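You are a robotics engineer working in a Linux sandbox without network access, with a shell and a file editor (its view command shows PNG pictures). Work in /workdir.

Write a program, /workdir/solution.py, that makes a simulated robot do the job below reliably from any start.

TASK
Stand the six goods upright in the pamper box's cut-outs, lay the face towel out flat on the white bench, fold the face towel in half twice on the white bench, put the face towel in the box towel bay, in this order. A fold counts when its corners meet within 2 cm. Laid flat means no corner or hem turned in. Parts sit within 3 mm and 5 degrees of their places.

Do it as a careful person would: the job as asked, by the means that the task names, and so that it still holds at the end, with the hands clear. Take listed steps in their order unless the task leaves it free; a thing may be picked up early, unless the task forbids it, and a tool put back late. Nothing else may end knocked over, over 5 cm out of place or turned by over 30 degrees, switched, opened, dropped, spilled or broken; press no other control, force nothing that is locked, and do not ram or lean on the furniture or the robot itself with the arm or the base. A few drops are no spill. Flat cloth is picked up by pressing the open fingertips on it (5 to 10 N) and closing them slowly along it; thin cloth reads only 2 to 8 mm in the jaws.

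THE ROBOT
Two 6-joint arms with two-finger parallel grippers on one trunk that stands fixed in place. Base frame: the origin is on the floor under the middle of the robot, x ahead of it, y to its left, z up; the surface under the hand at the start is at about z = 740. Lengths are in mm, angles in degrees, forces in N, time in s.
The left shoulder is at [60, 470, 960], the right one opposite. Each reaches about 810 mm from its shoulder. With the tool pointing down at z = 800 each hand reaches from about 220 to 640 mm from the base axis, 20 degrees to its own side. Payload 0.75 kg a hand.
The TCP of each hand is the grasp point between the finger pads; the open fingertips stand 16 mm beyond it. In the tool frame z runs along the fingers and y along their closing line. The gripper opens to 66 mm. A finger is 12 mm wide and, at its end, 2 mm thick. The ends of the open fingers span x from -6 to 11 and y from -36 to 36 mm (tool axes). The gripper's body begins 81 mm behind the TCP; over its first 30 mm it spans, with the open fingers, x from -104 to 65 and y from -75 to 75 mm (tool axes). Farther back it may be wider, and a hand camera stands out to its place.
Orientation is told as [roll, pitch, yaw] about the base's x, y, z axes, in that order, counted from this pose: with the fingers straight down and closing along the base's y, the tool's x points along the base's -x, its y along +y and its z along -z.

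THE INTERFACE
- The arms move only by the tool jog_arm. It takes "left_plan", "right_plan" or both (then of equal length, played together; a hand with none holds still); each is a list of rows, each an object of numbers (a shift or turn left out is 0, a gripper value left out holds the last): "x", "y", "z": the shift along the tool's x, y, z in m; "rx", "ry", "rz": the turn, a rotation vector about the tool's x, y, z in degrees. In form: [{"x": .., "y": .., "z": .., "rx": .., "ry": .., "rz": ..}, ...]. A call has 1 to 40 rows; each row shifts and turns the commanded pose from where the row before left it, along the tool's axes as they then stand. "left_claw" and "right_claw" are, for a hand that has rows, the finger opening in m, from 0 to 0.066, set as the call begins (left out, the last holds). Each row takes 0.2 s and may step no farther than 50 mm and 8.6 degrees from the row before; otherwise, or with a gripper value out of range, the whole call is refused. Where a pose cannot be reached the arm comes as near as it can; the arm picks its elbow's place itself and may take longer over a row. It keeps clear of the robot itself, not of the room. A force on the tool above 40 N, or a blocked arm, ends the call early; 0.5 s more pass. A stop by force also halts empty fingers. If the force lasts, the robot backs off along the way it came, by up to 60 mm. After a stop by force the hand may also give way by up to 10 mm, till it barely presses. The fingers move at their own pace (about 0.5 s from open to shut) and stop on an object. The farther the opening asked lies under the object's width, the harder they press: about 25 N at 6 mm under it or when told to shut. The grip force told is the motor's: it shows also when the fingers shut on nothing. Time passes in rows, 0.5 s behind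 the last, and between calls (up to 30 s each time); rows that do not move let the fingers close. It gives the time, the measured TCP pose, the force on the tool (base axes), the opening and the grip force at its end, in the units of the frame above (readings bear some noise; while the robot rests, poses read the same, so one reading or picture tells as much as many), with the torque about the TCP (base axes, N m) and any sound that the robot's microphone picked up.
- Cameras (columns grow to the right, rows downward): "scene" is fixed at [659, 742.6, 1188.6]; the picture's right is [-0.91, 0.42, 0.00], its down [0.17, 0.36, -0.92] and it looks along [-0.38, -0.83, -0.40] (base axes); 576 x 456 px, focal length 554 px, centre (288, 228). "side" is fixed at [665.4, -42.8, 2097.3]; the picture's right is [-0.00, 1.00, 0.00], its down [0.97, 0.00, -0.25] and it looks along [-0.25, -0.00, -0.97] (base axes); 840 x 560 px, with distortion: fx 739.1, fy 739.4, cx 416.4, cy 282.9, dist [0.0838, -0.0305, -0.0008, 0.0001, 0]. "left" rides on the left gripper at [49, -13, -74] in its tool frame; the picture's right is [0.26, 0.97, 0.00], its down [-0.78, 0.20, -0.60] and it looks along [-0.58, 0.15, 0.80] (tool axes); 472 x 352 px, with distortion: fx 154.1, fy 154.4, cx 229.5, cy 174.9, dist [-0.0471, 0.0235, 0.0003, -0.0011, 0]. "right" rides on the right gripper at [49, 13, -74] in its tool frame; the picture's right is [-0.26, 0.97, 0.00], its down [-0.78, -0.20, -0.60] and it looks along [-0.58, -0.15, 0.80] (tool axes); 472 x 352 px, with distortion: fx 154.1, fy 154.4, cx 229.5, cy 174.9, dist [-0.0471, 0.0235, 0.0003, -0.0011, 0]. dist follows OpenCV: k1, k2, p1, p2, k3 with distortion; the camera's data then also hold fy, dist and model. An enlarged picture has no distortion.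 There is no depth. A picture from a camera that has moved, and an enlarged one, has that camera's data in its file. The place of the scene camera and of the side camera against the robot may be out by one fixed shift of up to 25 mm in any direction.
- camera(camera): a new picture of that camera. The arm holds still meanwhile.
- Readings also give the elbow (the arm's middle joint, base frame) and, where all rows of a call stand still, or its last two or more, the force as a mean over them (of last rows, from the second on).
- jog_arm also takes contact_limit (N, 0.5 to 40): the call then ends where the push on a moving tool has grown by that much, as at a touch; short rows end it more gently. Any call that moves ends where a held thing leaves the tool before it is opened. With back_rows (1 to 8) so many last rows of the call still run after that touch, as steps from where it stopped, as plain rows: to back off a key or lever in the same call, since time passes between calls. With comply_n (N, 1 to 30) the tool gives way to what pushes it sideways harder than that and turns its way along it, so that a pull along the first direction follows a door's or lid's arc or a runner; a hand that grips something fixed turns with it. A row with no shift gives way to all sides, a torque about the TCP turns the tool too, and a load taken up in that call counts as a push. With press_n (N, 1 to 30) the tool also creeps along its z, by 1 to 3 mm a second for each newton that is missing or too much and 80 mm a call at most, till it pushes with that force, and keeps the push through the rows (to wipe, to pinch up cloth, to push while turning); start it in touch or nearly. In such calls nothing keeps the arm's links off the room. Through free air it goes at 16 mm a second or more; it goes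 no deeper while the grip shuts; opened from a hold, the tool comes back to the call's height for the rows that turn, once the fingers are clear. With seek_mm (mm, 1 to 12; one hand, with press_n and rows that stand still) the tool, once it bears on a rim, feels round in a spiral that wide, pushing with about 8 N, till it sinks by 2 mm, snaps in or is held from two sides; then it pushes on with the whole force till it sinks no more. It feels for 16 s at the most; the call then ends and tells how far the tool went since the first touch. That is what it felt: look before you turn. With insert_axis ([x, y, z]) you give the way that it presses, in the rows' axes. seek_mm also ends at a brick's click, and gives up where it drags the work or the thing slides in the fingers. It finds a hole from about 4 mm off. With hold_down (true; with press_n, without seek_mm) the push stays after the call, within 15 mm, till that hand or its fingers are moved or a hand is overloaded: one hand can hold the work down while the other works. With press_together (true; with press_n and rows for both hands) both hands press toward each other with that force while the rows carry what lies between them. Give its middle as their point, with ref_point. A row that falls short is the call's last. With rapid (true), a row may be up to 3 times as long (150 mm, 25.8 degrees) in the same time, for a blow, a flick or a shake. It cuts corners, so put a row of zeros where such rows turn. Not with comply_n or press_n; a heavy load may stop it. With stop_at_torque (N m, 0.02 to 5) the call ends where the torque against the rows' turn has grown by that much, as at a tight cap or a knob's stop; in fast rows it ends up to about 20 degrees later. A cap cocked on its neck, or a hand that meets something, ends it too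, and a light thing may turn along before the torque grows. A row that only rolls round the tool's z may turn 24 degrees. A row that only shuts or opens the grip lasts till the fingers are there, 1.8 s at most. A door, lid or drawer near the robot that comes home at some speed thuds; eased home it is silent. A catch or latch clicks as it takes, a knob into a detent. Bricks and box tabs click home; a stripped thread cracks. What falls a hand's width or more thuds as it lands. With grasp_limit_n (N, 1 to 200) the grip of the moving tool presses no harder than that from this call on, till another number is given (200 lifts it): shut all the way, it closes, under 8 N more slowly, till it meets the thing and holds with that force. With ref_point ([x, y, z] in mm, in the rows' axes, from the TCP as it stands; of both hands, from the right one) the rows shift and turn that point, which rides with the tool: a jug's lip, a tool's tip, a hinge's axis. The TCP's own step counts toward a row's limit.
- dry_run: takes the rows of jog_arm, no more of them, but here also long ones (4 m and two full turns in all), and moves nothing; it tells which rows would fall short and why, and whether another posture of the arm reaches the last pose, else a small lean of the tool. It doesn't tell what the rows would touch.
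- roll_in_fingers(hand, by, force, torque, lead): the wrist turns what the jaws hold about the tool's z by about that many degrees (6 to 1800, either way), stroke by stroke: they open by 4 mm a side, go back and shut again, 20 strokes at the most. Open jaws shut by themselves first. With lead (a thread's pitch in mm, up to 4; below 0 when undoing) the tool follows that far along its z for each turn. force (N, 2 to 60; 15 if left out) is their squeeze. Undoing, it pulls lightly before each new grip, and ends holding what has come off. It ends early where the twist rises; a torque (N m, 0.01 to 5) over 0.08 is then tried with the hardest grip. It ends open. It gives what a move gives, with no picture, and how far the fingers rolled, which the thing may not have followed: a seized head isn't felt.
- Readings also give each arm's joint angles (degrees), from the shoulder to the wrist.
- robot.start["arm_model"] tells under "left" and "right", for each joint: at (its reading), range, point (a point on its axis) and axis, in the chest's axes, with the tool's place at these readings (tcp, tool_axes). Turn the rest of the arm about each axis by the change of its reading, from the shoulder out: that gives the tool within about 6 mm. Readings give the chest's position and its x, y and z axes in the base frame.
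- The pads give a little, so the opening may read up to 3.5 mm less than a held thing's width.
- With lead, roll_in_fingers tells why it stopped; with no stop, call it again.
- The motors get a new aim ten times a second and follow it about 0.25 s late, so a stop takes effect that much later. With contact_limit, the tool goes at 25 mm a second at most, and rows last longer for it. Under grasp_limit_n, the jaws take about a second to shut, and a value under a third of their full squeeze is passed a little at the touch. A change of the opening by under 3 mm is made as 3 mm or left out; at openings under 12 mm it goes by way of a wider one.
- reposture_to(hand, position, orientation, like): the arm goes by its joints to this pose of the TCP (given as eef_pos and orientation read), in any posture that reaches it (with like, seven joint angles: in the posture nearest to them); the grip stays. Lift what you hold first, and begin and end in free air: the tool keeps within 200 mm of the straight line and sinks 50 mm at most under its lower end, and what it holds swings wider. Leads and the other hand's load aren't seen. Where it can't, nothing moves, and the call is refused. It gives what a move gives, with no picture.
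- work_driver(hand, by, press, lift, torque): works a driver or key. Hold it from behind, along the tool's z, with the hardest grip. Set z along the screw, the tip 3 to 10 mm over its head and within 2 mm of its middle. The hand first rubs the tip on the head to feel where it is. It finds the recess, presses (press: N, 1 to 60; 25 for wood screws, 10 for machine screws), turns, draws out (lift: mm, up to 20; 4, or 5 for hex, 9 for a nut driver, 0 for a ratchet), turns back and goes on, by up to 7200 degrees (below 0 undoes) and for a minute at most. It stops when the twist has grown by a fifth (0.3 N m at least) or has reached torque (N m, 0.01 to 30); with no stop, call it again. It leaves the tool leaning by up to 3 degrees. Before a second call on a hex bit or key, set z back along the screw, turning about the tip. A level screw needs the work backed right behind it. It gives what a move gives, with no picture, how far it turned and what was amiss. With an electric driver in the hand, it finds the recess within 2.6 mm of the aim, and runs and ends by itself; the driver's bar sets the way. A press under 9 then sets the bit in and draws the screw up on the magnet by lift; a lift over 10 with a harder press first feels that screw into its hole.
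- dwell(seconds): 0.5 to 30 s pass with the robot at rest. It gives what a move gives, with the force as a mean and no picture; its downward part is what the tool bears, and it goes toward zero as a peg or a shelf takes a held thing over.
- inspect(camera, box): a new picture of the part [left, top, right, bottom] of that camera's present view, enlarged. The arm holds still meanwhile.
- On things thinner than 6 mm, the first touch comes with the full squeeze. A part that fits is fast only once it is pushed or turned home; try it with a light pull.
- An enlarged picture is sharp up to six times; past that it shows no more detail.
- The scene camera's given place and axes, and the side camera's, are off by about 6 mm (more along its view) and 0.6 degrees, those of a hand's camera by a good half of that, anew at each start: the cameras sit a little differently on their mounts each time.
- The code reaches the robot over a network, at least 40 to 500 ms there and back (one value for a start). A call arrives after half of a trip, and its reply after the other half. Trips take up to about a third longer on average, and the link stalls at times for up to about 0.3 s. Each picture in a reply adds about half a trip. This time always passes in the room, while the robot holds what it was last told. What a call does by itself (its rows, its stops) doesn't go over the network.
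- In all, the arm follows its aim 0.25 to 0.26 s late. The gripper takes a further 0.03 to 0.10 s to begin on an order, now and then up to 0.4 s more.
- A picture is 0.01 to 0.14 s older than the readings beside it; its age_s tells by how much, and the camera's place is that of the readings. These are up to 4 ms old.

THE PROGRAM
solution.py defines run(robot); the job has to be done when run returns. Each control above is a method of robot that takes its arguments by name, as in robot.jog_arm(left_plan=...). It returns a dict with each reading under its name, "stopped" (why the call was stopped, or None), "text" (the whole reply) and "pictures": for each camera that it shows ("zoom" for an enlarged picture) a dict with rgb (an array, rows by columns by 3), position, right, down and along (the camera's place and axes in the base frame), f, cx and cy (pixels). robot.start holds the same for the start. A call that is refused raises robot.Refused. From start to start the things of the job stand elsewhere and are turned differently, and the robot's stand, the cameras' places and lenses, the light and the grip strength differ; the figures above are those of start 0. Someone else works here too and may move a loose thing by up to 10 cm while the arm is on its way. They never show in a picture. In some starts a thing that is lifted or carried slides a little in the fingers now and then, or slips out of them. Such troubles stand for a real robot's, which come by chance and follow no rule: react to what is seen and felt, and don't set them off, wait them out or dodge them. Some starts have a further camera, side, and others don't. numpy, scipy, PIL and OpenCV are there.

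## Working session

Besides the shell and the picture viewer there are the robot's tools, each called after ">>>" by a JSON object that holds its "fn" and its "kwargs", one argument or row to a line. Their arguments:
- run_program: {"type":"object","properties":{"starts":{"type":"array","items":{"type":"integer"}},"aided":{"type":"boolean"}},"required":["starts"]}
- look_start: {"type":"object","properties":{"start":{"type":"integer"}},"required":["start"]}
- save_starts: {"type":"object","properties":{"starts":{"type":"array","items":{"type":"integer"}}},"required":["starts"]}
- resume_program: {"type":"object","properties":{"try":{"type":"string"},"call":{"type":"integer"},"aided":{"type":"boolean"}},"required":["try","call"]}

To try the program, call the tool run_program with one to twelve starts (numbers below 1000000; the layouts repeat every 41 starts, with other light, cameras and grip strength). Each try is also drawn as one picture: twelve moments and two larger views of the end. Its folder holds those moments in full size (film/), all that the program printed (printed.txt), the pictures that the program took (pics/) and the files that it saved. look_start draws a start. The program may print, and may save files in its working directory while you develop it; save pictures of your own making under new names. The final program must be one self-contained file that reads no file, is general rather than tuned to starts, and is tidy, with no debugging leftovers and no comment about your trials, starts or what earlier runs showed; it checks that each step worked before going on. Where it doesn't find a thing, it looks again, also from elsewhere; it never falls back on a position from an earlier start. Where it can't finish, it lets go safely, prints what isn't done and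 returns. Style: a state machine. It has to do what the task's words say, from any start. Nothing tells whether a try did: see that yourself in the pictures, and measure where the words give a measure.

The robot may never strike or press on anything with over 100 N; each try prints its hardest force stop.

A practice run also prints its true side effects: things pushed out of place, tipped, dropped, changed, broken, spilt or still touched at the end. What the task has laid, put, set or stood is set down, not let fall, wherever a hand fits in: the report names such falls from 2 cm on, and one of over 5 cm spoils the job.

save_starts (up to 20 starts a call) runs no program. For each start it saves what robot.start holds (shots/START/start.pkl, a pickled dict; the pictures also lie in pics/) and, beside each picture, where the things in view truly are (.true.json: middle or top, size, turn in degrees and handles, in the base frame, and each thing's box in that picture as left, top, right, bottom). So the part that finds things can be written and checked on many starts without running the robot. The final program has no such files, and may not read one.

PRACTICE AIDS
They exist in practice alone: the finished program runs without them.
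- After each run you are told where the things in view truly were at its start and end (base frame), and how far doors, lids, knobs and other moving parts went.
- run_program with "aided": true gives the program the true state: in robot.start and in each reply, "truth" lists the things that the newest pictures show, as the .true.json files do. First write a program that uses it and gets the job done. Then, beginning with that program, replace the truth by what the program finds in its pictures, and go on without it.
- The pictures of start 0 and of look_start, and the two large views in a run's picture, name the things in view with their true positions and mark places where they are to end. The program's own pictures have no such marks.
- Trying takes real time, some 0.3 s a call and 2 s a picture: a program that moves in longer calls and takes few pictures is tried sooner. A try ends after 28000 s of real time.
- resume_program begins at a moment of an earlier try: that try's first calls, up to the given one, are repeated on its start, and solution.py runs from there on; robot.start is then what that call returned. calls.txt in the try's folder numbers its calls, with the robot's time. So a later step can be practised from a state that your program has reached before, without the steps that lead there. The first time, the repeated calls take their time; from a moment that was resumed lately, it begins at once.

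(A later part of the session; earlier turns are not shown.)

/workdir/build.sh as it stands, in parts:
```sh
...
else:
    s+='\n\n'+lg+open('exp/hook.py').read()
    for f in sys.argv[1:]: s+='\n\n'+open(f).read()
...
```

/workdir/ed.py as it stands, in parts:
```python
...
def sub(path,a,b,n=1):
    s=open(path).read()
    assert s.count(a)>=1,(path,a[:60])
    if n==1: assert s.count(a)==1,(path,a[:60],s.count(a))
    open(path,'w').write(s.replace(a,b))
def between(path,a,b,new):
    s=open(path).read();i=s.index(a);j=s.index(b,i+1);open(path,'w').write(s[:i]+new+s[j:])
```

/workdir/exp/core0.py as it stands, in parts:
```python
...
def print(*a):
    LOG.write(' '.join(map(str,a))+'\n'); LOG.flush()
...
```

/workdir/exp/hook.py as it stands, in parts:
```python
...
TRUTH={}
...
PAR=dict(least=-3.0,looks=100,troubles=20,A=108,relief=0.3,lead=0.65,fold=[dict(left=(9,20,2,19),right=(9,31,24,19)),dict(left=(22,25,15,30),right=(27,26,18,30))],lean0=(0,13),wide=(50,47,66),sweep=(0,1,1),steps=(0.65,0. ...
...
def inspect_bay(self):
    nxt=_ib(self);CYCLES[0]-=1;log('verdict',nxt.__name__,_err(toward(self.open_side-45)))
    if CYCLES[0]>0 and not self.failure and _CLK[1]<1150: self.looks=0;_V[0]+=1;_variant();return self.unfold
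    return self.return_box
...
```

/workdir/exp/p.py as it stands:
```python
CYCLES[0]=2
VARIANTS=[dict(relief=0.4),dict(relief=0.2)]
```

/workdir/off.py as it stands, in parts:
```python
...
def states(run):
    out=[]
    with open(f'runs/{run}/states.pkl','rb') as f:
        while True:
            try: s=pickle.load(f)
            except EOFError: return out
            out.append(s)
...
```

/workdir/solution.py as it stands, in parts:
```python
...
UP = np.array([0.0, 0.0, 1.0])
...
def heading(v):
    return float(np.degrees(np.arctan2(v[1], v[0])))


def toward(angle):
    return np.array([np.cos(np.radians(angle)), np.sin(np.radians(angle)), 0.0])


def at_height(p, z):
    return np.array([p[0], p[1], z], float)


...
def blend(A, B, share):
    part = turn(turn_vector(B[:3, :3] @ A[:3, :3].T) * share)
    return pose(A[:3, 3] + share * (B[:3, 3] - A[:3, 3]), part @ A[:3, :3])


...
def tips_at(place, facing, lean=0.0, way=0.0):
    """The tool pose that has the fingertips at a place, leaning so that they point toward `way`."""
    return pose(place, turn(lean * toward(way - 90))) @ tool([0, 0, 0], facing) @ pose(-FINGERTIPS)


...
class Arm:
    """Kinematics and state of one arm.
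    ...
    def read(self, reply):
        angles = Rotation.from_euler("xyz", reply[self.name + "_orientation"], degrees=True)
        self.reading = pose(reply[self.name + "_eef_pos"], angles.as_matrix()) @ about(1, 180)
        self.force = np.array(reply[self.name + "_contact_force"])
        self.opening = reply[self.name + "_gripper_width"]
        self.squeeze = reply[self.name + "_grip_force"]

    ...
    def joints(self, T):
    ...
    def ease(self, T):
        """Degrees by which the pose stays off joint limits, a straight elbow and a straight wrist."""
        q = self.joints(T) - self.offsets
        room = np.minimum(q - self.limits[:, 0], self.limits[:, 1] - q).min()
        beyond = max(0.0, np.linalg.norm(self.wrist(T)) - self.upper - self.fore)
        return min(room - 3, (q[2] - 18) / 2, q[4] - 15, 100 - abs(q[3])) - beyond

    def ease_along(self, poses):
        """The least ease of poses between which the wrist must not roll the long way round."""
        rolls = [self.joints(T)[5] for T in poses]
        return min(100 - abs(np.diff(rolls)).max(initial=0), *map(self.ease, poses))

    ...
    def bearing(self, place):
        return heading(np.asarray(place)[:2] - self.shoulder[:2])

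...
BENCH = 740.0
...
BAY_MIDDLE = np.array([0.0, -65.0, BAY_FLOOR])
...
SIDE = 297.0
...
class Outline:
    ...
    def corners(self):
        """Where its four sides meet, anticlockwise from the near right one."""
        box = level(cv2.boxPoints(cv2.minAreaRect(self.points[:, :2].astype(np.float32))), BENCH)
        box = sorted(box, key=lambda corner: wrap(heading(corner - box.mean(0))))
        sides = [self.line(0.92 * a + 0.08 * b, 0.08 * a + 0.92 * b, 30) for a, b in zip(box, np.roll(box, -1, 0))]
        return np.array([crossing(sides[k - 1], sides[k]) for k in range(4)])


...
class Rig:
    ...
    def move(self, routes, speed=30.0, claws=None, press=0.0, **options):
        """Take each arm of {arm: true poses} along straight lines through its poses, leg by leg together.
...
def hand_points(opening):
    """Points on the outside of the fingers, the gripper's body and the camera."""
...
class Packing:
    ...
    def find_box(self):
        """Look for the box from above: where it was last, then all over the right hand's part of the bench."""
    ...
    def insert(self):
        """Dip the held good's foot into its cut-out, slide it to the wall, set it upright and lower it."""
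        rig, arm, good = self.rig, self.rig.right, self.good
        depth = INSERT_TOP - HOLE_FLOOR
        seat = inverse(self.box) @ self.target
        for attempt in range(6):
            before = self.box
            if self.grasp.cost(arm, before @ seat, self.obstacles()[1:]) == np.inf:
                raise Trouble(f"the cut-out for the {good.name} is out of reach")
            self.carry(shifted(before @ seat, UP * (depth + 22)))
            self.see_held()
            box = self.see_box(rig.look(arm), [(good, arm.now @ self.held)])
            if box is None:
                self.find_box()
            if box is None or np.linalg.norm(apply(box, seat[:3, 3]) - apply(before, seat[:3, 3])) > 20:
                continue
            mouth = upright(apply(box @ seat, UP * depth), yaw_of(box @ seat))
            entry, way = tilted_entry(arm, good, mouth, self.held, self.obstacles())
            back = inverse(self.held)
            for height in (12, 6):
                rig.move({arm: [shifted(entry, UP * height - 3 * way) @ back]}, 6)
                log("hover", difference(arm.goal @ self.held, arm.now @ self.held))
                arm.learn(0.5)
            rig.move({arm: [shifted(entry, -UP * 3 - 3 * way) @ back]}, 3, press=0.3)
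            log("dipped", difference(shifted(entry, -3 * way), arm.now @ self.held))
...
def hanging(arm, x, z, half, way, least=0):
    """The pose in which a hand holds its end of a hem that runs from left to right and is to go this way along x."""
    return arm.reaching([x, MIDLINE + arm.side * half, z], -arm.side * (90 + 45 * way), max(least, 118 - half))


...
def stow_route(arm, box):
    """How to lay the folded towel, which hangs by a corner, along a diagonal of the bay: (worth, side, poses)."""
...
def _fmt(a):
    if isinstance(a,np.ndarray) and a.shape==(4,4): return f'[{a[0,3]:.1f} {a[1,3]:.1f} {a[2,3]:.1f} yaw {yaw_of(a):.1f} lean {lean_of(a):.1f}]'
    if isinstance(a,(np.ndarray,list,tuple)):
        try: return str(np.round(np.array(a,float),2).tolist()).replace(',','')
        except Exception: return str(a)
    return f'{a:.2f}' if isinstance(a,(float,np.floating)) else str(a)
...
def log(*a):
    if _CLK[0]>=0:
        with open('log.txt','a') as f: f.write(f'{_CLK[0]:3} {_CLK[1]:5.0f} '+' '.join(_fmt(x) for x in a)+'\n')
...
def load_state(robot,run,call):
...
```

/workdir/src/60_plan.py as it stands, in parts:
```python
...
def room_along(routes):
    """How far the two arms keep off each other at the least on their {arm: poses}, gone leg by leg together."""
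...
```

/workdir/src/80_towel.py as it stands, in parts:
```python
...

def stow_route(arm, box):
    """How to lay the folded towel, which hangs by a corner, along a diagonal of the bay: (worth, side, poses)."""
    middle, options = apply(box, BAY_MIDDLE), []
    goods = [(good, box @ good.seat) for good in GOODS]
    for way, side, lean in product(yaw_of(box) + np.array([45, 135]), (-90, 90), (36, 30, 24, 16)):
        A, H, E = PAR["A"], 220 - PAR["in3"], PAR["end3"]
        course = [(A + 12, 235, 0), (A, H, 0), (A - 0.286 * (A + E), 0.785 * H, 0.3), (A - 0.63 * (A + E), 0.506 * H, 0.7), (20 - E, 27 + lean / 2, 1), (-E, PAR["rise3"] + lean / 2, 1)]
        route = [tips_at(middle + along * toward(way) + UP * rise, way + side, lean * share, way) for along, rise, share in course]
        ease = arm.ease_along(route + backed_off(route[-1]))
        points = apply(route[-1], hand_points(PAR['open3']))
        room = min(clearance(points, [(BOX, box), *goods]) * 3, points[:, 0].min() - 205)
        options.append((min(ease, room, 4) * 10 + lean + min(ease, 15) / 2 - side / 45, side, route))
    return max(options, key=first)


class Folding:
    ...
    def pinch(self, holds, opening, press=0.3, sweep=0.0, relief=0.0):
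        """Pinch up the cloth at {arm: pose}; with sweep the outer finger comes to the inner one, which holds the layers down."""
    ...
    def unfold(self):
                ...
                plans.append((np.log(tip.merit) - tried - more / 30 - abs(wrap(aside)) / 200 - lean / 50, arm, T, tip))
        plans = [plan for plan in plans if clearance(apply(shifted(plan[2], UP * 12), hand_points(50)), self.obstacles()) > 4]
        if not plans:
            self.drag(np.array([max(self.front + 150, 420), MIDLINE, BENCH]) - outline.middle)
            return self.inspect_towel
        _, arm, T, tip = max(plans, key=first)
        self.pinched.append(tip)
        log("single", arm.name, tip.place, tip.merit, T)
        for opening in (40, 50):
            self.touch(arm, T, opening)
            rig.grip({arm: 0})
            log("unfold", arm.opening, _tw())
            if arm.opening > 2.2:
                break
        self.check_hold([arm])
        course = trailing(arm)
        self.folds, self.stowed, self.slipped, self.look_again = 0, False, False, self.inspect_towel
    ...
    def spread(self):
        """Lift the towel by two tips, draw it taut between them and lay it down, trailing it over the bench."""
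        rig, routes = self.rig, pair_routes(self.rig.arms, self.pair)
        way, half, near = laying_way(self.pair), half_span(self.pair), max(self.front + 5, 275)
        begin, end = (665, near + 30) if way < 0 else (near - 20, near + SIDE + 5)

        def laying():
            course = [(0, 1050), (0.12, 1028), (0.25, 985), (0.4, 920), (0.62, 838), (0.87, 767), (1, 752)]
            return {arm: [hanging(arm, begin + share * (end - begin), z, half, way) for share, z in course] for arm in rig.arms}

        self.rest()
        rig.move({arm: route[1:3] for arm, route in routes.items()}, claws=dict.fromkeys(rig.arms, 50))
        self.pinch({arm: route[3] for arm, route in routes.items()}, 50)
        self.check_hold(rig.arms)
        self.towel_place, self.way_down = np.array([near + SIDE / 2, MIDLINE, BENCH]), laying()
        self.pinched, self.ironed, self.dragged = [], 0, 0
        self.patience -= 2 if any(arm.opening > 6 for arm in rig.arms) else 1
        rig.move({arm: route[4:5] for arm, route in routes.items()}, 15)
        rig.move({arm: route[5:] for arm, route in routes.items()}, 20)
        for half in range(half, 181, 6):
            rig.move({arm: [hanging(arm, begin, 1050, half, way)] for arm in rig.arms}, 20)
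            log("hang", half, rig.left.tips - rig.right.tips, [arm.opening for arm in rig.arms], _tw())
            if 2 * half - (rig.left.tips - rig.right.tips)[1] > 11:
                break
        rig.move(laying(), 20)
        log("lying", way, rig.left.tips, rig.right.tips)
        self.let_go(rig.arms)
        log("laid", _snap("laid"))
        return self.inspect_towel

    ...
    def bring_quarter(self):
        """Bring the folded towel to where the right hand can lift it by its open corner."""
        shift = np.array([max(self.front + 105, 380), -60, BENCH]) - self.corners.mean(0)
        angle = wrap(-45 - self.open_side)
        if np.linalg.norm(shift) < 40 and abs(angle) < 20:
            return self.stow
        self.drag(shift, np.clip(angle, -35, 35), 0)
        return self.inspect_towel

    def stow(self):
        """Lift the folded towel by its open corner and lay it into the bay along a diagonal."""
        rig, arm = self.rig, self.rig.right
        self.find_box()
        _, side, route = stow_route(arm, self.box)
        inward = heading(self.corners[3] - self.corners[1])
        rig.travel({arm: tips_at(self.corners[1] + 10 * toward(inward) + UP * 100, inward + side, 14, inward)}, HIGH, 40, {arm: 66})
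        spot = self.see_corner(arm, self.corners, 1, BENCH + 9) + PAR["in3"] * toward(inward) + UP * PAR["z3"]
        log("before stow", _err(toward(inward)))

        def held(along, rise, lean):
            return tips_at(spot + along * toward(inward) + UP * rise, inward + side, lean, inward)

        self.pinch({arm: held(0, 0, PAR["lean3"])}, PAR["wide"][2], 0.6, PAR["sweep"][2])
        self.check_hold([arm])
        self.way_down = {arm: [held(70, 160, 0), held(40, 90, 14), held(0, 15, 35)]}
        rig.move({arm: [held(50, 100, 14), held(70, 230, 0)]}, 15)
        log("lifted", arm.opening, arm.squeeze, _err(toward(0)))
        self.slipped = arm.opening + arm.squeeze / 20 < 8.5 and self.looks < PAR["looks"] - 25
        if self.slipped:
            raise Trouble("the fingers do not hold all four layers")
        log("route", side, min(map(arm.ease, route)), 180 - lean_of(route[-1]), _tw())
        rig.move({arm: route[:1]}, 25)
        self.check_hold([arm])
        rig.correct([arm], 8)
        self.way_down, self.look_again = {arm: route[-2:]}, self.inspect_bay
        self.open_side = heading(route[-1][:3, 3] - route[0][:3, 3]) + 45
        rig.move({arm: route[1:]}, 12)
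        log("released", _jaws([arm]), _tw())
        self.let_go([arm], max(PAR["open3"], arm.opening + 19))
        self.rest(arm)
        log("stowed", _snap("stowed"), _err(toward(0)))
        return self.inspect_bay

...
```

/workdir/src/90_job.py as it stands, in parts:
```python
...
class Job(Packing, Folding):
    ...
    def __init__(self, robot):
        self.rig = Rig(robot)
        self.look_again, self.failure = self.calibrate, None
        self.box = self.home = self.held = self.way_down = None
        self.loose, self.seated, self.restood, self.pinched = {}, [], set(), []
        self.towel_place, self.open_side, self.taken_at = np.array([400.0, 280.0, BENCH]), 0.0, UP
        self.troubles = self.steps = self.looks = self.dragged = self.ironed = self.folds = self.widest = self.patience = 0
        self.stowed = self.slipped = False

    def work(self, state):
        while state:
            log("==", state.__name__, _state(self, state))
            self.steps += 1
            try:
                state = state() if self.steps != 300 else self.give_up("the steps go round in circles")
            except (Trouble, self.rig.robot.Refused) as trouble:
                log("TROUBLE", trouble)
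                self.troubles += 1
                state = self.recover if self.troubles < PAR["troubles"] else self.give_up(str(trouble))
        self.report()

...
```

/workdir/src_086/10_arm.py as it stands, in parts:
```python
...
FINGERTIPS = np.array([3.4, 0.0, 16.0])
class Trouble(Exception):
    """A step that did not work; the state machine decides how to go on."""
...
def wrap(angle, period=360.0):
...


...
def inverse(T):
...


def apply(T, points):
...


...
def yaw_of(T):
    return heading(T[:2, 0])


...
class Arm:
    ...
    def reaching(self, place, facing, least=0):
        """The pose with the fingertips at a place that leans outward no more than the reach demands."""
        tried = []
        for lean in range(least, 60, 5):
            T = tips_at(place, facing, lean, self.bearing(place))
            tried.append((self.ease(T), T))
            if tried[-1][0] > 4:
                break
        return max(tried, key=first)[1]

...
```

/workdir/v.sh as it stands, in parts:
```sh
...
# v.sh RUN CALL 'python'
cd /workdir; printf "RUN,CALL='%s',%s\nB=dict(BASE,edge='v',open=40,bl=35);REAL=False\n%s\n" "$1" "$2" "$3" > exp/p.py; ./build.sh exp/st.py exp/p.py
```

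```bash
cd /workdir && cat chain.py | head -30; python3 - 093 < chain.py | cut -c1-220 | head -60; ls runs/093_start58 | head -50; grep -c . runs/093_start58/log.txt
```

```text
import sys,glob,re,numpy as np,ast
def corners(l):
    m=re.search(r'T (\[\[.*\]\])',l);return np.array(ast.literal_eval(m[1].replace(' ',',')),float)
for d in sorted(sum([glob.glob(f'runs/{a}*') for a in sys.argv[1:]],[])):
    L=open(d+'/log.txt').read().splitlines();out=[];st=''
    for l in L:
        w=l.split()
        if w[2]=='==': st=w[3]
        if w[2]=='tips' and '| T' in l: C=corners(l)
        if w[2]=='pair':
            P=np.array([list(map(float,t.split())) for t in re.findall(r'\[([^\[\]]*)\]',l)[:2]]);m=re.findall(r'\[([^\[\]]*)\]',l)[2].split()
            D=np.linalg.norm(P[:,None,:2]-C[:,:2],axis=2);k=D.argmin(1);n=(D.min(1)<16).sum()
            kind=('D' if (k[0]-k[1])%2==0 else 'A') if n==2 else str(n)
            kind+='j' if '1.0' in m else 'h' if '0.4' in m else ''
            out.append(f'{kind}@{w[0]}' if w[-1]=='None' else f'd{abs(float(w[-1])):.0f}')
        if w[2]=='pinched' and st=='spread': out.append('<'+','.join(re.findall(r'\[(-?[\d.]+) ',l[:l.index('|')]))+'>')
        if w[2]=='unfold': out.append('U'+w[3][:-1])
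        if w[2]=='laid': out.append('('+re.search(r'open (\S+)',l)[1]+')')
        if w[2]=='TROUBLE' and out: out.append('!!'+w[0]+'['+' '.join(w[3:])[:50]+']')
        if w[2]=='FLAT' or w[2]=='==' and st=='fold' and out[-1][0]!='F': out.append('FLAT\n   ')
    print(d[5:].replace('_start','s'),L[-1].split()[1],' '.join(out).replace(' <','<').replace(' (','('))
093s51 1397 d0 A@208<4.6,4.4>(0.93) 0j@270<7.8,4.1>(0.94) U1.7 U4.2(0.66) d0 1h@366<6.0,4.4> !!378[a pose is out of reach] d54 A@422<4.3,7.8>(0.96) Aj@459<3.2,4.6>(1.0) FLAT
   
093s52 1720 d5 A@216<3.0,4.2>(0.94) d0 Aj@273<3.8,3.8>(0.98) FLAT
    !!406[a pose is out of reach] !!425[a pose is out of reach] !!454[the fingers do not hold all four layers] U0.0 U0.0 !!487[the fingers have no hold of the towel] U10.3(0.27) 1h@527<5.0,6.3>(0.28) U7.9(0.29) 1@600<3.0
093s53 1267 d18 Ah@218<3.3,2.6>(0.87) d0 Aj@280<3.7,3.7>(0.88) d0 A@335<4.1,4.4>(1.0) FLAT
   
093s54 1262 d23 1@213<8.9,6.3>(0.41) d0 d0 Aj@288<4.0,3.6>(0.45) d0 Aj@342<4.0,4.0>(0.96) d0 FLAT
   
093s55 1685 d0 d19 1@410<4.3,4.0>(0.9) 0j@444<5.4,0.5> !!450[the fingers have no hold of the towel] d0 Aj@491<1.8,4.0>(0.87) 0j@521<4.9,2.5>(0.86) U1.8 U4.0(0.65) d0 1h@617<4.0,4.7>(0.82) 1j@644<2.2,8.6>(0.91) U4.1 !!687
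093s56 1314 d22 A@204<3.8,4.6>(0.99) FLAT
    U4.2(0.55) 0j@405<7.3,4.3>(0.77) Aj@436<3.8,4.0>(0.97) FLAT
   
093s57 1733 d19 d12 A@246<4.4,4.4>(0.9) d0 Aj@308<2.4,4.4>(0.99) FLAT
    U6.4(0.49) d0 1h@529<3.2,0.0> !!535[the fingers have no hold of the towel] 1@551<12.8,4.0>(0.6) 1h@580<4.4,0.0> !!586[the fingers have no hold of the towel] Aj@603<4.4,4.8>(1.0) FLAT
   
093s58 1610 1@187<4.7,4.3>(0.66) d32 Aj@246<2.3,4.3>(0.99) FLAT
    !!399[a pose is out of reach] !!417[a pose is out of reach] !!437[a pose is out of reach] !!457[a pose is out of reach] !!477[a pose is out of reach] !!497[a pose is out of reach] !!515[a pose is out of reach] !!533[
093s59 2066 d0 1h@235<4.6,11.3> !!246[a pose is out of reach] !!248[a pose is out of reach] d30 0j@293<3.4,6.7>(0.78) U2.4 !!336[stopped in row 3(right hand): the held thing left] d0 Aj@379<4.1,4.1>(0.97) FLAT
    U4.6(0.39) d0 A@575<3.8,7.9>(0.93) 1j@612<9.1,4.3>(0.87) U8.6(0.43) 1@671<2.9,12.0>(0.55) Aj@706<4.3,4.1>(0.95) FLAT
   
093s60 1724 d0 d16 A@226<4.9,7.3>(0.95) FLAT
    !!432[the fingers do not hold all four layers] !!436[a pose is out of reach] U7.3(0.39) 0h@477<6.8,7.3>(0.37) U7.8(0.42) 1h@536<4.1,8.9>(0.49) U5.7(0.46) 1@611<4.6,8.1>(0.55) U8.6(0.52) d18 1h@694<8.4,4.9>(0.84)
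093s61 2019 d19 A@210<3.2,4.4>(0.97) d0 Aj@267<4.0,4.0>(0.94) FLAT
    U7.0(0.47) d0 d0 1h@557<4.0,6.7>(0.55) U7.8(0.51) 1@616<6.3,6.7>(0.72) d34 Aj@672<2.9,4.0>(0.99) FLAT
   
093s81 1732 d12 1@268<7.6,4.5>(0.87) 0j@302<6.9,4.6>(0.87) U3.9 !!345[stopped in row 4(left hand): the held thing left ] 0j@362<6.1,6.6>(0.84) U4.6 !!405[stopped in row 4(left hand): the held thing left ] d144 0j@447<4.3
calls.txt
film
film.png
log.txt
pics
printed.txt
replies.txt
s01_laid.jpg
s02_laid.jpg
s03_over.jpg
s04_fold1.jpg
s05_over.jpg
s06_fold2.jpg
solution.py
states.pkl
views.pkl
485
```

```bash
cd /workdir && cat f2.py; python3 - 093 < f2.py | cut -c1-200; grep -n "insert" -A3 runs/093_start55/log.txt | grep -n "box" | head -20 | cut -c1-160; sed -n '/^def sight_box/,/^def /p' src/40_find.py
```

```text
import glob,re,ast,sys,numpy as np
np.set_printoptions(linewidth=200,suppress=True,precision=1)
def corners(l):
    m=re.search(r'T (\[\[.*\]\])',l);return np.array(ast.literal_eval(m[1].replace(' ',',')),float)
rows=[]
for d in sorted(sum([glob.glob(f'runs/{a}*') for a in sys.argv[1:]],[])):
    L=open(d+'/log.txt').read().splitlines();st='';C=None;var=''
    for l in L:
        w=l.split()
        if w[2]=='==': st=w[3]
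        if w[2]=='variant': var=w[3]
        if w[2]=='shape' and '| T' in l: C=corners(l)
        if w[2]=='fold1': F=corners(l);e1=l[l.find('ERR')+16:]
        if w[2]=='before' and w[3]=='1': B=C
        if w[2]=='pinched': jaw=re.findall(r'\[(-?[\d.]+) (\S+)\]',l[:l.index('|')]) if '|' in l else ''
        if w[2]=='fold2' and 'SPREAD' in l:
            A=corners(l);near=np.argsort(B[:,0]);n=near[:2][np.argsort(B[near[:2],2])];f=near[2:][np.argsort(B[near[2:],2])]
            a=B[f[0]]-B[n[0]];a[2]=0;a/=np.linalg.norm(a);M=np.array([a,np.cross([0,0,1],a)]).T
            r=np.r_[(B[n[1]]-B[n[0]])@M,(B[f[1]]-B[f[0]])@M,(A[f[1]]-A[f[0]])@M,(A[n[1]]-A[f[0]])@M,(A[n[0]]-A[f[0]])@M,np.linalg.norm((A[:,None]-A)[...,:2],axis=2).max()]
            rows.append(r);print(d[5:8],d[14:],var,e1,'near',r[:2].round(),'far',r[2:4].round(),'-> 2nd',r[4:6].round(),'3rd',r[6:8].round(),'top',r[8:10].round(),r[10].round(1),'lean',w[3],jaw[-1])
R=np.array(rows);R=R[R[:,10]<30];print('mean',R.mean(0));print('sd',R.std(0))
X=np.c_[R[:,:4]-R[:,:4].mean(0),np.ones(len(R))]
for name,y in (('3rd-top x',R[:,6]-R[:,8]),('3rd-top y',R[:,7]-R[:,9]),('top x',R[:,8]),('top y',R[:,9]),('spread',R[:,10])):
    c=np.linalg.lstsq(X,y,rcond=None)[0];print(name,np.round(c*10)/10,'res',(y-X@c).std().round(1))
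093 51 1 [0.91 10.01] [-5.05 5.95] near [8. 1.] far [5. 6.] -> 2nd [ 8. -0.] 3rd [10.  4.] top [-5. 11.] 17.0 lean 16 ('7.7', '6.8]')
093 52 1 [-1.09 11.99] [-2.05 5.98] near [11.  1.] far [5. 3.] -> 2nd [5. 3.] 3rd [ 6. -5.] top [-12.   2.] 18.7 lean 8 ('6.1', '4.7]')
093 53 0 [-3.01 12.0] [-4.0 6.0] near [11.  5.] far [5. 5.] -> 2nd [6. 4.] 3rd [ 4. -3.] top [-8.  4.] 14.0 lean 24 ('6.3', '5.6]')
093 54 0 [-1.42 11.96] [-6.17 4.79] near [10.  2.] far [5. 7.] -> 2nd [5. 8.] 3rd [5. 1.] top [-6.  8.] 13.0 lean 0 ('4.0', '31.4]')
093 56 0 [-5.15 9.92] [-4.03 1.94] near [8. 7.] far [1. 4.] -> 2nd [1. 4.] 3rd [ 4. -1.] top [-12.   3.] 16.3 lean 8 ('6.7', '5.6]')
093 56 1 [2.39 13.13] [-4.14 2.81] near [10. -1.] far [3. 5.] -> 2nd [7. 3.] 3rd [12. -2.] top [-1.  8.] 16.4 lean 24 ('4.8', '21.2]')
093 57 0 [-2.37 12.14] [-5.78 4.31] near [10.  5.] far [5. 6.] -> 2nd [5. 6.] 3rd [ 5. -2.] top [-8.  3.] 13.9 lean 24 ('6.8', '5.0]')
093 57 1 [3.37 14.92] [-1.95 2.05] near [13. -1.] far [2. 2.] -> 2nd [ 5. -1.] 3rd [ 9. -3.] top [-3.  8.] 16.3 lean 24 ('7.2', '5.7]')
093 58 1 [-6.64 13.71] [-1.09 1.95] near [12.  8.] far [2. 1.] -> 2nd [2. 2.] 3rd [ 7. -4.] top [-10.  -1.] 17.3 lean 16 ('6.6', '5.2]')
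093 59 1 [4.13 5.91] [-1.96 2.04] near [ 7. -8.] far [1. 2.] -> 2nd [ 5. -2.] 3rd [11.  1.] top [-6. 19.] 24.8 lean 16 ('6.2', '5.0]')
093 60 0 [6.0 12.53] [-0.32 3.99] near [13. -5.] far [5. 0.] -> 2nd [ 4. -0.] 3rd [15. -5.] top [-1. 14.] 24.8 lean 0 ('5.9', '3.6]')
093 61 1 [-5.35 10.36] [-4.86 2.31] near [8. 7.] far [2. 5.] -> 2nd [2. 3.] 3rd [11. -3.] top [-9.  4.] 21.2 lean 16 ('6.8', '5.7]')
093 61 0 [-0.1 15.03] [-4.27 12.28] near [14.  3.] far [11.  5.] -> 2nd [11.  5.] 3rd [14. -1.] top [-2. 10.] 18.9 lean 16 ('6.5', '5.8]')
mean [10.4  1.8  4.1  3.9  5.2  2.6  8.6 -1.8 -6.3  7.2 17.9]
sd [2.1 4.6 2.6 2.1 2.5 2.8 3.6 2.6 3.7 5.2 3.6]
3rd-top x [-1.2  0.3  0.7 -1.3 14.9] res 1.4
3rd-top y [ 0.2  0.8 -0.4  0.7 -9. ] res 1.9
top x [ 1.1 -0.6 -0.1  0.8 -6.3] res 2.2
top y [-0.8 -1.   0.7 -0.1  7.2] res 2.1
spread [-1.3 -0.2  0.8 -1.7 17.9] res 1.7
3:46- 85   156 box [1.57 -3.16 0.78 0.1 -0.18 -0.29] 0.84 109
13:82-124   218 box [-1.14 -0.27 2.1 -0.02 -0.04 0.12] 0.96 184
18:100-142   243 box [0.47 2.72 1.44 0.25 -0.12 0.16] 0.99 127
23:118-160   270 box [-0.85 -1.19 0.91 0.26 -0.12 -0.18] 0.96 180
28:136-178   298 box [0.32 1.23 0.16 0.01 -0.04 0.6] 0.62 43
29:137-180   302 box [0.39 -0.44 -0.39 0.07 -0.1 -0.13] 0.69 200
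33:167-221   368 box [-0.25 1.66 0.51 0.01 -0.05 0.59] 0.65 47
34:168-223   372 box [-0.04 -0.16 -0.49 0.06 -0.15 0.01] 0.69 196
38:198-264   438 box [-0.67 1.5 0.58 0.04 -0.06 0.5] 0.62 43
39:199-266   442 box [-0.41 -0.13 -0.15 0.09 -0.15 0.02] 0.70 210
43:229-309   510 box [-0.45 1.65 1.14 -0.0 -0.09 0.45] 0.65 48
44:230-311   514 box [-0.38 0.04 -0.31 0.06 -0.13 0.0] 0.70 203
48:250-332   544 box [-1.66 -1.39 1.01 0.12 0.27 -0.03] 0.93 134
def sight_box(view, guess, doubt, others=()):
    """The box's pose as one view has it when the arm's readings may be `doubt` degrees off, or None."""
    best = (None, 0.0, 0)
    tilts = [(0, 0)] + [(a, b) for a in (-doubt, doubt) for b in (-doubt, doubt)] * (doubt > 1.5)
    for pitch, yaw in tilts:
        start = view.eye @ nudge([0, 0, 0, pitch, yaw, 0]) @ inverse(view.eye) @ guess
        found = fit(BOX, start, [view], np.array([8, 8, 6, 1.5, 1.5, 2]) * doubt, (16, 12, 8, 5, 3, 2, 2), others)
        best = max(best, found, key=lambda result: result[1] * result[2])
        if best[1] > 0.8:
            break
    return best[0] if best[1] > 0.62 and best[2] > 110 else None


def fit_joints(sightings, box):
```

```bash
cd /workdir && ./build.sh >/dev/null; cat > /tmp/t1.py <<'E'
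exec(open('solution.py').read())
job,_=load_state(None,'093_start58',[s for s in [0]][0]) if False else (None,None)
import pickle
S=[]
with open('runs/093_start58/states.pkl','rb') as f:
    while True:
        try: S.append(pickle.load(f)[:2])
        except EOFError: break
call=[c for c,n in S if n=='stow'][0]
job,_=load_state(None,'093_start58',call)
L,R=job.rig.arms
course=[(0,1025),(0.11,998),(0.29,940),(0.58,845),(0.87,767),(1,752)]
def reaching(self,place,facing,least=0,turns=(0,)):
    tried=[]
    for lean,t in product(range(least,60,5),turns):
        T=tips_at(place,facing,lean,self.bearing(place)-self.side*t)
        tried.append((self.ease(T),T))
        if tried[-1][0]>4: break
    return max(tried,key=first)[1]
for turns in ((0,),(0,25,50),(0,-25,25)):
  Arm.reaching=lambda s,p,f,l=0:reaching(s,p,f,l,turns)
  print(turns)
  for way in (1,-1):
    for near in (275,305):
      out=[]
      for half in (78,90,100,110,132):
        begin,end=(665,near+30) if way<0 else (near-20,near+SIDE+5)
        rt={a:[hanging(a,begin+s*(end-begin),z,half,way) for s,z in course] for a in (L,R)}
        e=min(a.ease(blend(A,B,s)) for a in rt for A,B in zip(rt[a],rt[a][1:]) for s in np.linspace(0,1,6))
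        out.append((half,round(e),round(room_along(rt))))
      print(way,near,out)
# stow pick ease against open_side
for side in (90,-90):
  for os_ in range(-90,-19,10):
    es=[]
    for c in ([380,-60],[410,-30],[350,-90],[410,-90],[350,-30]):
      inward=os_+135;corner=at_height(c,BENCH)-103*toward(inward);spot=corner+46*toward(inward)+UP*2
      held=lambda a,r,l:tips_at(spot+a*toward(inward)+UP*r,inward+side,l,inward)
      es.append(round(R.ease_along([tips_at(corner+10*toward(inward)+UP*100,inward+side,14,inward),held(0,0,20),held(50,100,14),held(70,230,0),held(40,90,14),held(0,15,35)])))
    print(side,os_,es)
E
python3 - < /tmp/t1.py; sed -n '/^def room_along/,/^def /p' src/60_plan.py; grep -B6 -A1 "out of reach" runs/093_start60/log.txt runs/093_start59/log.txt runs/093_start51/log.txt | cut -c1-170 | head -40
```

```text
(0,)
1 275 [(78, -9, 39), (90, 10, 36), (100, 4, 31), (110, 6, 27), (132, 7, 49)]
1 305 [(78, -6, 35), (90, 4, 33), (100, 4, 32), (110, 5, 29), (132, 4, 49)]
-1 275 [(78, -85, 71), (90, -13, 53), (100, 3, 47), (110, 4, 31), (132, 4, 49)]
-1 305 [(78, -85, 71), (90, -11, 52), (100, 5, 45), (110, 7, 30), (132, 7, 49)]
(0, 25, 50)
1 275 [(78, 2, 82), (90, 10, 36), (100, 4, 31), (110, 6, 27), (132, 7, 49)]
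1 305 [(78, 4, 70), (90, 4, 33), (100, 4, 32), (110, 5, 29), (132, 4, 49)]
-1 275 [(78, 4, 71), (90, 4, 53), (100, 6, 47), (110, 4, 31), (132, 4, 49)]
-1 305 [(78, 4, 71), (90, 4, 52), (100, 5, 45), (110, 7, 30), (132, 7, 49)]
(0, -25, 25)
1 275 [(78, 4, -29), (90, 10, 36), (100, 4, 31), (110, 6, 27), (132, 7, 49)]
1 305 [(78, 5, -27), (90, 4, 33), (100, 4, 32), (110, 5, 29), (132, 4, 49)]
-1 275 [(78, -7, 11), (90, 2, 53), (100, 6, 47), (110, 4, 31), (132, 4, 49)]
-1 305 [(78, -3, 7), (90, -7, 26), (100, 5, 45), (110, 7, 30), (132, 7, 49)]
90 -90 [-28, -22, -44, -59, -5]
90 -80 [-101, -162, -89, -129, -61]
90 -70 [-152, -181, -130, -163, -139]
90 -60 [-176, -193, -160, -183, -170]
90 -50 [-192, -203, -181, -197, -187]
90 -40 [-204, -212, -196, -209, -200]
90 -30 [-214, -220, -246, -250, -211]
90 -20 [-251, -253, -249, -241, -251]
-90 -90 [-128, -171, -112, -95, -152]
-90 -80 [-58, -22, -71, -32, -92]
-90 -70 [-10, -22, -31, 0, -22]
-90 -60 [4, -22, -3, 8, 1]
-90 -50 [8, -22, 10, 9, 5]
-90 -40 [8, -21, 16, 9, 6]
-90 -30 [8, -20, 18, 10, 6]
-90 -20 [9, -18, 18, 10, 7]
def room_along(routes):
    """How far the two arms keep off each other at the least on their {arm: poses}, gone leg by leg together."""
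    radii = np.concatenate([HAND_BALLS[:, 3], np.full(4, 42)])
    tracks = []
    for arm, route in routes.items():
        poses = [arm.leg(A, B)(share) for A, B in zip(route, route[1:]) for share in np.linspace(0, 1, 9)]
        tracks.append(np.array([np.vstack([apply(T, HAND_BALLS[:, :3]), arm.forearm(T)]) for T in poses]))
    return (np.linalg.norm(tracks[0][:, :, None] - tracks[1][:, None], axis=-1) - radii - radii[:, None]).min()


def vantages(arms, points, count, height):
runs/093_start60/log.txt-430   914 jaws [7.0] [6.36 5.09 8.36] 
runs/093_start60/log.txt-431   915 jaws [7.0] [6.46 5.29 8.36] 
runs/093_start60/log.txt-431   915 pinched [[7.0 19.7]] | T [[387 -109 759] [390 -111 763] [386 -106 766] [384 -108 745]] open 0.26 top 777.0
runs/093_start60/log.txt-432   920 lifted 6.80 19.40 SPREAD 122.4 3:[0.0 0.0] 0:[84.0 84.0] 1:[88.0 84.0] 2:[84.0 89.0] z [ 15. 250. 254. 254.]
runs/093_start60/log.txt-432   920 TROUBLE the fingers do not hold all four layers
runs/093_start60/log.txt-432   920 == recover 
runs/093_start60/log.txt:436   941 TROUBLE a pose is out of reach
runs/093_start60/log.txt-436   941 == recover 
--
runs/093_start59/log.txt-240   429 down ('left', '[-2.0 0.82 -1.38]', '[-7.0 5.9 7.5]') ('right', '[5.11 9.9 15.22]', '[-5.5 -5.1 16.7]')
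runs/093_start59/log.txt-240   429 jaws 
runs/093_start59/log.txt-241   432 jaws [4.6 11.3] [-9.28 -6.25 -1.51] [14.81 4.09 15.8] 
runs/093_start59/log.txt-241   432 pinched [[4.6 26.0] [11.3 26.4]] | T [[560 -10 760] [483 -33 741] [553 -56 743] [430 127 743]] open 0.22 top 787.0
runs/093_start59/log.txt-244   440 hang 78 [1.82 152.55 2.15] [4.1 8.4] | T [[702 -28 843] [643 -102 862] [688 -51 959] [656 99 1031]] open 0.15 top 1083.0
runs/093_start59/log.txt-245   441 hang 84 [1.8 156.94 -0.59] [4.1 8.4] | T [[694 -31 846] [635 -109 867] [684 -51 964] [654 102 1033]] open 0.15 top 1086.0
runs/093_start59/log.txt:246   448 TROUBLE a pose is out of reach
runs/093_start59/log.txt-246   448 == recover 
runs/093_start59/log.txt:248   462 TROUBLE a pose is out of reach
runs/093_start59/log.txt-248   462 == recover 
--
runs/093_start51/log.txt-371   744 down ('left', '[2.92 -4.32 5.13]', '[-2.6 3.9 9.4]') ('right', '[-1.14 0.91 0.77]', '[-3.4 -3.4 12.0]')
runs/093_start51/log.txt-371   744 jaws 
runs/093_start51/log.txt-372   746 jaws [6.0 4.4] [8.09 -2.08 5.32] [0.86 3.35 0.88] 
runs/093_start51/log.txt-372   746 pinched [[6.0 22.5] [4.4 22.2]] | T [[426 49 743] [547 253 745] [449 78 743] [409 -121 757]] open 0.6 top 765.0
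runs/093_start51/log.txt-375   754 hang 78 [1.02 142.83 0.81] [5.8 4.0] | T [[647 -56 792] [677 125 755] [689 87 955] [642 -67 1041]] open 0.14 top 1060.0
runs/093_start51/log.txt-376   761 lying -1 [304.9 94.31 754.12] [304.17 -52.38 753.49]
runs/093_start51/log.txt:378   764 TROUBLE a pose is out of reach
runs/093_start51/log.txt-378   764 == recover 
```

```bash
cd /workdir && cat > /tmp/t2.py <<'E'
exec(open('solution.py').read())
import pickle,glob
np.set_printoptions(suppress=True,precision=0,linewidth=200)
for d in sorted(glob.glob('runs/09[23]*')):
    S=[]
    with open(d+'/states.pkl','rb') as f:
        while True:
            try: S.append(pickle.load(f)[:2])
            except EOFError: break
    calls=[c for c,n in S if n=='stow'][:1]
    for call in calls:
        job,_=load_state(None,d[5:],call);L,R=job.rig.arms
        w,side,route=stow_route(R,job.box)
        inward=heading(job.corners[3]-job.corners[1]);corner=job.corners[1];spot=corner+46*toward(inward)+UP*2
        held=lambda a,r,l:tips_at(spot+a*toward(inward)+UP*r,inward+side,l,inward)
        P=[tips_at(corner+10*toward(inward)+UP*100,inward+side,14,inward),held(0,0,20),held(50,100,14),held(70,230,0),route[0],route[-1],held(0,15,35)]
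        print(d[5:],round(job.open_side),round(inward),side,corner[:2],np.array([R.joints(T)[5] for T in P]),np.array([R.ease(T) for T in P]))
print(R.limits)
E
python3 - < /tmp/t2.py
```

```text
092_start41 -34 101 90 [ 413. -166.] [-164. -175. -152. -139.  -33.   44.  159.] [11. -0. 22.  9. 25. 38. 11.]
092_start42 -30 103 -90 [ 408. -170.] [ 14.   3.  26.  39. -17. -58. -22.] [33. 27. 27. 10. 38. 18. 29.]
092_start43 -27 107 -90 [ 427. -157.] [  11.    2.   22.   35. -160. -125.  -20.] [29. 24. 23.  5. 12. 11. 25.]
092_start44 -30 104 -90 [ 415. -165.] [ 13.   3.  24.  37.  58. -57. -21.] [31. 27. 26.  8. 27. 19. 28.]
092_start45 -42 91 -90 [ 387. -169.] [ 28.  15.  39.  51.  53. -54. -21.] [36. 20. 28.  9. 29. 26. 20.]
092_start46 -34 103 -90 [ 417. -162.] [ 15.   5.  26.  39.  60. -53. -20.] [31. 26. 24.  6. 22. 18. 27.]
092_start48 -28 106 -90 [ 411. -163.] [ 12.   2.  23.  37.  61. -49. -22.] [31. 26. 26.  9. 18. 16. 27.]
092_start49 -28 105 -90 [ 413. -164.] [ 13.   3.  24.  37.  55. -51. -21.] [32. 27. 26.  9. 25. 22. 28.]
092_start50 -28 107 -90 [ 426. -164.] [ 10.   1.  21.  34.  49. -52. -21.] [30. 25. 24.  7. 29. 27. 26.]
092_start51 -29 103 -90 [ 411. -168.] [ 14.   3.  25.  38. -10. -56. -22.] [32. 27. 26.  9. 37. 20. 28.]
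093_start51 -35 100 -90 [ 403. -167.] [ 18.   7.  29.  42. -11. -53. -21.] [33. 24. 26.  9. 34. 15. 26.]
093_start52 -26 109 90 [ 421. -163.] [-171.  179. -160. -146.  -24.   45.  157.] [ 2. -8. 13. 10. 28. 34. 14.]
093_start53 -31 103 -90 [ 405. -169.] [ 14.   3.  26.  39.  -4. -48. -22.] [33. 26. 27. 11. 30. 16. 28.]
093_start54 -41 94 -90 [ 382. -164.] [ 26.  13.  37.  49. -14. -57. -21.] [36. 20. 28.  9. 37. 19. 20.]
093_start56 -44 90 -90 [ 378. -169.] [ 29.  16.  40.  52. -21. -59. -22.] [34. 18. 29. 10. 38. 16. 18.]
093_start57 -31 101 -90 [ 403. -169.] [ 16.   5.  27.  41.  51. -53. -22.] [33. 25. 27. 10. 28. 26. 27.]
093_start58 -34 101 90 [ 404. -175.] [-164. -176. -153. -139.  -45.   52.  156.] [ 6. -6. 18. 12. 30. 29. 17.]
093_start59 -29 101 90 [ 405. -172.] [-164. -176. -153. -139.  -28.   44.  157.] [ 8. -4. 19. 11. 27. 36. 15.]
093_start60 -43 90 90 [ 388. -170.] [-150. -163. -139. -128.  -41.   47.  159.] [22.  9. 28.  9. 27. 33. 13.]
093_start61 -28 106 -90 [ 413. -169.] [ 11.   1.  22.  36.  62. -46. -23.] [31. 27. 26. 10. 13. 15. 27.]
[[-175.  175.]
 [ -93.   81.]
 [  -9.  167.]
 [-175.  175.]
 [-105.  126.]
 [-175.  175.]]
```

```bash
cd /workdir && cp -r src src_093 && cat > /tmp/e1.py <<'E'
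from ed import *
sub('src/10_arm.py','''        for lean in range(least, 60, 5):
            T = tips_at(place, facing, lean, self.bearing(place))''','''        for lean, inward in product(range(least, 60, 5), (0, 25, 50)):
            T = tips_at(place, facing, lean, self.bearing(place) - self.side * inward)''')
T='src/80_towel.py'
sub(T,'''        angle = wrap(-45 - self.open_side)
        if np.linalg.norm(shift) < 40 and abs(angle) < 20:''','''        angle = wrap(-50 - stow_route(self.rig.right, self.box)[1] / 6 - self.open_side)
        if np.linalg.norm(shift) < 40 and abs(angle) < 15:''')
sub(T,'for opening in (40, 50):','for opening in (40 if outline.area < 0.7 * SIDE ** 2 else 50, 50):')
sub(T,'def stow_route(arm, box):\n    """How to lay the folded towel, which hangs by a corner, along a diagonal of the bay: (worth, side, poses)."""',
 'def stow_route(arm, box, bite=46):\n    """How to lay the folded towel, held so far from a corner, along a diagonal of the bay: (worth, side, poses)."""')
between(T,'    for way, side, lean in product(yaw_of(box)','        ease = arm.ease_along(route + backed_off','''    begin, end, hang = 79 + bite / 2, bite * 2 / 3 - 99, 220 - bite
    course = [(-0.07, 235 / hang, 0), (0, 1, 0), (0.286, 0.785, 0.3), (0.63, 0.506, 0.7), (0.88, 27 / hang, 1), (1, 14 / hang, 1)]
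    for way, side, lean in product(yaw_of(box) + np.array([45, 135]), (-90, 90), (36, 30, 24, 16)):
        places = [middle + (begin + gone * (end - begin)) * toward(way) + UP * (high * hang + lean / 2 * (tilt == 1)) for gone, high, tilt in course]
        route = [tips_at(place, way + side, lean * tilt, way) for place, (_, _, tilt) in zip(places, course)]
''')
sub(T,"hand_points(PAR['open3'])","hand_points(28)")
sub(T,'''        _, side, route = stow_route(arm, self.box)
        inward''','''        bite = min(PAR["in3"] + 6 * self.losses, 58)
        _, side, route = stow_route(arm, self.box, bite)
        inward''')
sub(T,'+ PAR["in3"] * toward(inward) + UP * PAR["z3"]','+ bite * toward(inward) + UP * 2')
sub(T,'self.pinch({arm: held(0, 0, PAR["lean3"])}, PAR["wide"][2], 0.6, PAR["sweep"][2])','self.pinch({arm: held(0, 0, 20)}, bite + 8, 0.6, 1)')
sub(T,'held(0, 15, 35)]}','held(0, 15, 20)]}')
sub(T,'''        if self.slipped:
            raise Trouble("the fingers do not hold all''','''        if self.slipped:
            self.losses += 1
            raise Trouble("the fingers do not hold all''')
sub(T,'max(PAR["open3"], arm.opening + 19)','max(28, arm.opening + 19)')
sub(T,'''            course = [(0, 1050), (0.12, 1028), (0.25, 985), (0.4, 920), (0.62, 838), (0.87, 767), (1, 752)]
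''','''            course = PAR["course"]
''')
sub(T,'''        rig.move(laying(), 20)
        log("lying"''','''        log("layloop", _layloop(self, begin, end, half, way))
        rig.move(laying(), PAR["layspeed"])
        log("lying"''')
sub(T,'''        self.patience -= 2 if any(arm.opening > 6 for arm in rig.arms) else 1
''','')
sub(T,'''        log("layloop"''','''        self.patience -= 2 if any(arm.opening > 5.7 for arm in rig.arms) else 1
        log("layloop"''')
sub('src/90_job.py','self.widest = self.patience = 0','self.widest = self.patience = self.losses = 0')
sub('src/90_job.py','self.steps != 300','self.steps != 400')
sub('src/70_goods.py','''            if box is None:
                self.find_box()
            if box is None or np.linalg.norm(apply(box, seat[:3, 3]) - apply(before, seat[:3, 3])) > 20:
                continue
''','''            if box is None and found_from_above:
                box = before
            found_from_above = box is None
            if box is None:
                self.find_box()
            if box is None or np.linalg.norm(apply(box, seat[:3, 3]) - apply(before, seat[:3, 3])) > 20:
                continue
''')
sub('src/70_goods.py','''        seat = inverse(self.box) @ self.target
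        for attempt''','''        seat, found_from_above = inverse(self.box) @ self.target, False
        for attempt''')
H='exp/hook.py'
s=open(H).read()
import re
s=re.sub(r'PAR=dict\(least.*\n','''PAR=dict(least=-3.0,looks=100,troubles=20,relief=0.3,lead=0.65,fold=[dict(left=(9,23,2,19),right=(9,35,24,19)),dict(left=(22,25,15,30),right=(27,26,18,30))],lean0=(0,13),wide=(50,47),sweep=(0,1),steps=(0.65,0.3,0,0),open1=34,in3=46,course=[(0,1025),(0.11,998),(0.29,940),(0.58,845),(0.87,767),(1,752)],layspeed=20)
''',s,1)
s+='''
LAYS=[];_LD=[0]
def _layloop(job,begin,end,half,way):
    t=TRUTH.get('towel')
    if not LAYS or not t or _LD[0]: return ''
    H=np.array(t['own_corners']);o=np.argsort(H[:,2]);z=H[o,2]
    if not(z[2]>1035 and np.linalg.norm(H[o[2]]-H[o[3]])<315 and z[1]<850 and (o[2]-o[3])%2): return ''
    _LD[0]=1;rig=job.rig;rs=np.random.RandomState(_V[0])
    def at(x,z,h=half): return {arm:[hanging(arm,x,z,h,way)] for arm in rig.arms}
    for k in [*rs.permutation(len(LAYS)),*rs.permutation(len(LAYS))]:
        course,speed=LAYS[k]
        H=np.array(TRUTH['towel']['own_corners'])
        rig.move({arm:[hanging(arm,begin+s*(end-begin),z,half,way) for s,z in course] for arm in rig.arms},speed)
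        t=TRUTH['towel'];C=np.array(t['own_corners'])
        log('LAY',k,way,t.get('lies_open'),_fmt(np.abs(C[o[:2],0]-end)),'hung',_fmt(H[o[:2],2]),[arm.opening for arm in rig.arms])
        if min(arm.opening for arm in rig.arms)<1.5: break
        rig.move({arm:[hanging(arm,x,z,half,way) for x,z in ((end+.2*(begin-end),880),(end+.7*(begin-end),1060),(begin,1050))] for arm in rig.arms},30)
        rig.move(at(begin,1050),20);rig.move(at(begin,1050),20)
    return ''
'''
open(H,'w').write(s)
open('exp/p.py','w').write('''CYCLES[0]=2;CAP=1900
F2=dict(left=(22,25,15,30),right=(27,26,18,30))
VARIANTS=[dict(fold=[dict(left=(9,23,2,19),right=(9,35,24,19)),F2]),dict(fold=[dict(left=(9,28,4,19),right=(9,36,26,19)),F2])]
OLD=[(0,1025),(0.11,998),(0.29,940),(0.58,845),(0.87,767),(1,752)]
RAMP=[(0,1035),(0.12,1015),(0.3,992),(0.42,960),(0.55,900),(0.7,835),(0.88,768),(1,752)]
LONG=[(0,1030),(0.3,985),(0.55,900),(0.88,768),(1,752)]
STEEP=[(0,1030),(0.55,870),(0.87,767),(1,752)]
LAYS=[(OLD,20),(OLD,10),(OLD,35),(RAMP,12),(RAMP,25),(LONG,10),(LONG,35),(STEEP,12),(STEEP,40)]
''')
s=open(H).read().replace('_CLK[1]<1150','_CLK[1]<1450');open(H,'w').write(s)
E
python3 - < /tmp/e1.py && ./build.sh exp/p.py && python3 -c "
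exec(open('solution.py').read())
job,_=load_state(None,'093_start53',[int(l.split()[1]) for l in open('runs/093_start53/log.txt') if '== stow' in l][0])
np.set_printoptions(suppress=True,precision=0)
for b in (46,58):
    w,s,r=stow_route(job.rig.right,job.box,b);print(w,s,[ (apply(T,FINGERTIPS)-apply(job.box,BAY_MIDDLE)) for T in r])
"
```

```text
<stdin>:62: DeprecationWarning: 'count' is passed as positional argument
Traceback (most recent call last):
  File "<string>", line 3, in <module>
    job,_=load_state(None,'093_start53',[int(l.split()[1]) for l in open('runs/093_start53/log.txt') if '== stow' in l][0])
          ~~~~~~~~~~^^^^^^^^^^^^^^^^^^^^^^^^^^^^^^^^^^^^^^^^^^^^^^^^^^^^^^^^^^^^^^^^^^^^^^^^^^^^^^^^^^^^^^^^^^^^^^^^^^^^^^^
  File "<string>", line 2279, in load_state
TypeError: 'NoneType' object is not subscriptable
```

```bash
cd /workdir && cat > st.py <<'E'
import pickle
def states(run):
    S=[]
    with open(f'/workdir/runs/{run}/states.pkl','rb') as f:
        while True:
            try: S.append(pickle.load(f)[:2])
            except EOFError: return S
E
python3 -c "
exec(open('solution.py').read())
from st import states
job,_=load_state(None,'093_start53',[c for c,n in states('093_start53') if n=='stow'][0])
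np.set_printoptions(suppress=True,precision=0)
for b in (46,58):
    w,s,r=stow_route(job.rig.right,job.box,b);print(w,s,[ (apply(T,FINGERTIPS)-apply(job.box,BAY_MIDDLE)) for T in r])
"; grep -n "A, H, E" -A3 runs/091_start*/solution.py | head -5; grep -h "^PAR=" runs/091*/solution.py runs/090*/solution.py runs/089*/solution.py | sort | uniq | cut -c1-400; ls runs | tail -40 | tr '\n' ' '
```

```text
85.43445684578123 -90 [array([-49., 103., 235.]), array([-44.,  92., 174.]), array([-23.,  48., 137.]), array([ 2., -5., 88.]), array([ 20., -43.,  45.]), array([ 29., -62.,  32.])]
85.5 -90 [array([-51., 108., 235.]), array([-46.,  98., 162.]), array([-26.,  54., 127.]), array([-1.,  2., 82.]), array([ 17., -36.,  45.]), array([ 26., -55.,  32.])]
1740:        A, H, E = PAR["A"], 220 - PAR["in3"], PAR["end3"]
1741-        course = [(A + 12, 235, 0), (A, H, 0), (A - 0.286 * (A + E), 0.785 * H, 0.3), (A - 0.63 * (A + E), 0.506 * H, 0.7), (20 - E, 27 + lean / 2, 1), (-E, PAR["rise3"] + lean / 2, 1)]
1742-        route = [tips_at(middle + along * toward(way) + UP * rise, way + side, lean * share, way) for along, rise, share in course]
1743-        ease = arm.ease_along(route + backed_off(route[-1]))
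PAR=dict(least=-3.0,narrow=32,light=0.2,weak=2.4,looks=60,troubles=15,A=102,lead=0.65,fold=[dict(left=(9,23,7,19),right=(9,25,24,19)),dict(left=(22,25,15,30),right=(27,26,18,30))],lean0=(0,13),wide=(50,47,54),sweep=(0,1,1),steps=(0.65,0.3,0,0),open1=34,in3=46,z3=2,lean3=20,end3=68,rise3=14,open3=28)
087_start40 088_start35 089_start0 089_start1 089_start13 089_start18 089_start21 089_start24 089_start30 089_start33 089_start34 089_start38 089_start39 089_start40 090_start35 091_start35 092_start41 092_start42 092_start43 092_start44 092_start45 092_start46 092_start47 092_start48 092_start49 092_start50 092_start51 092_start81 093_start51 093_start52 093_start53 093_start54 093_start55 093_start56 093_start57 093_start58 093_start59 093_start60 093_start61 093_start81 
```

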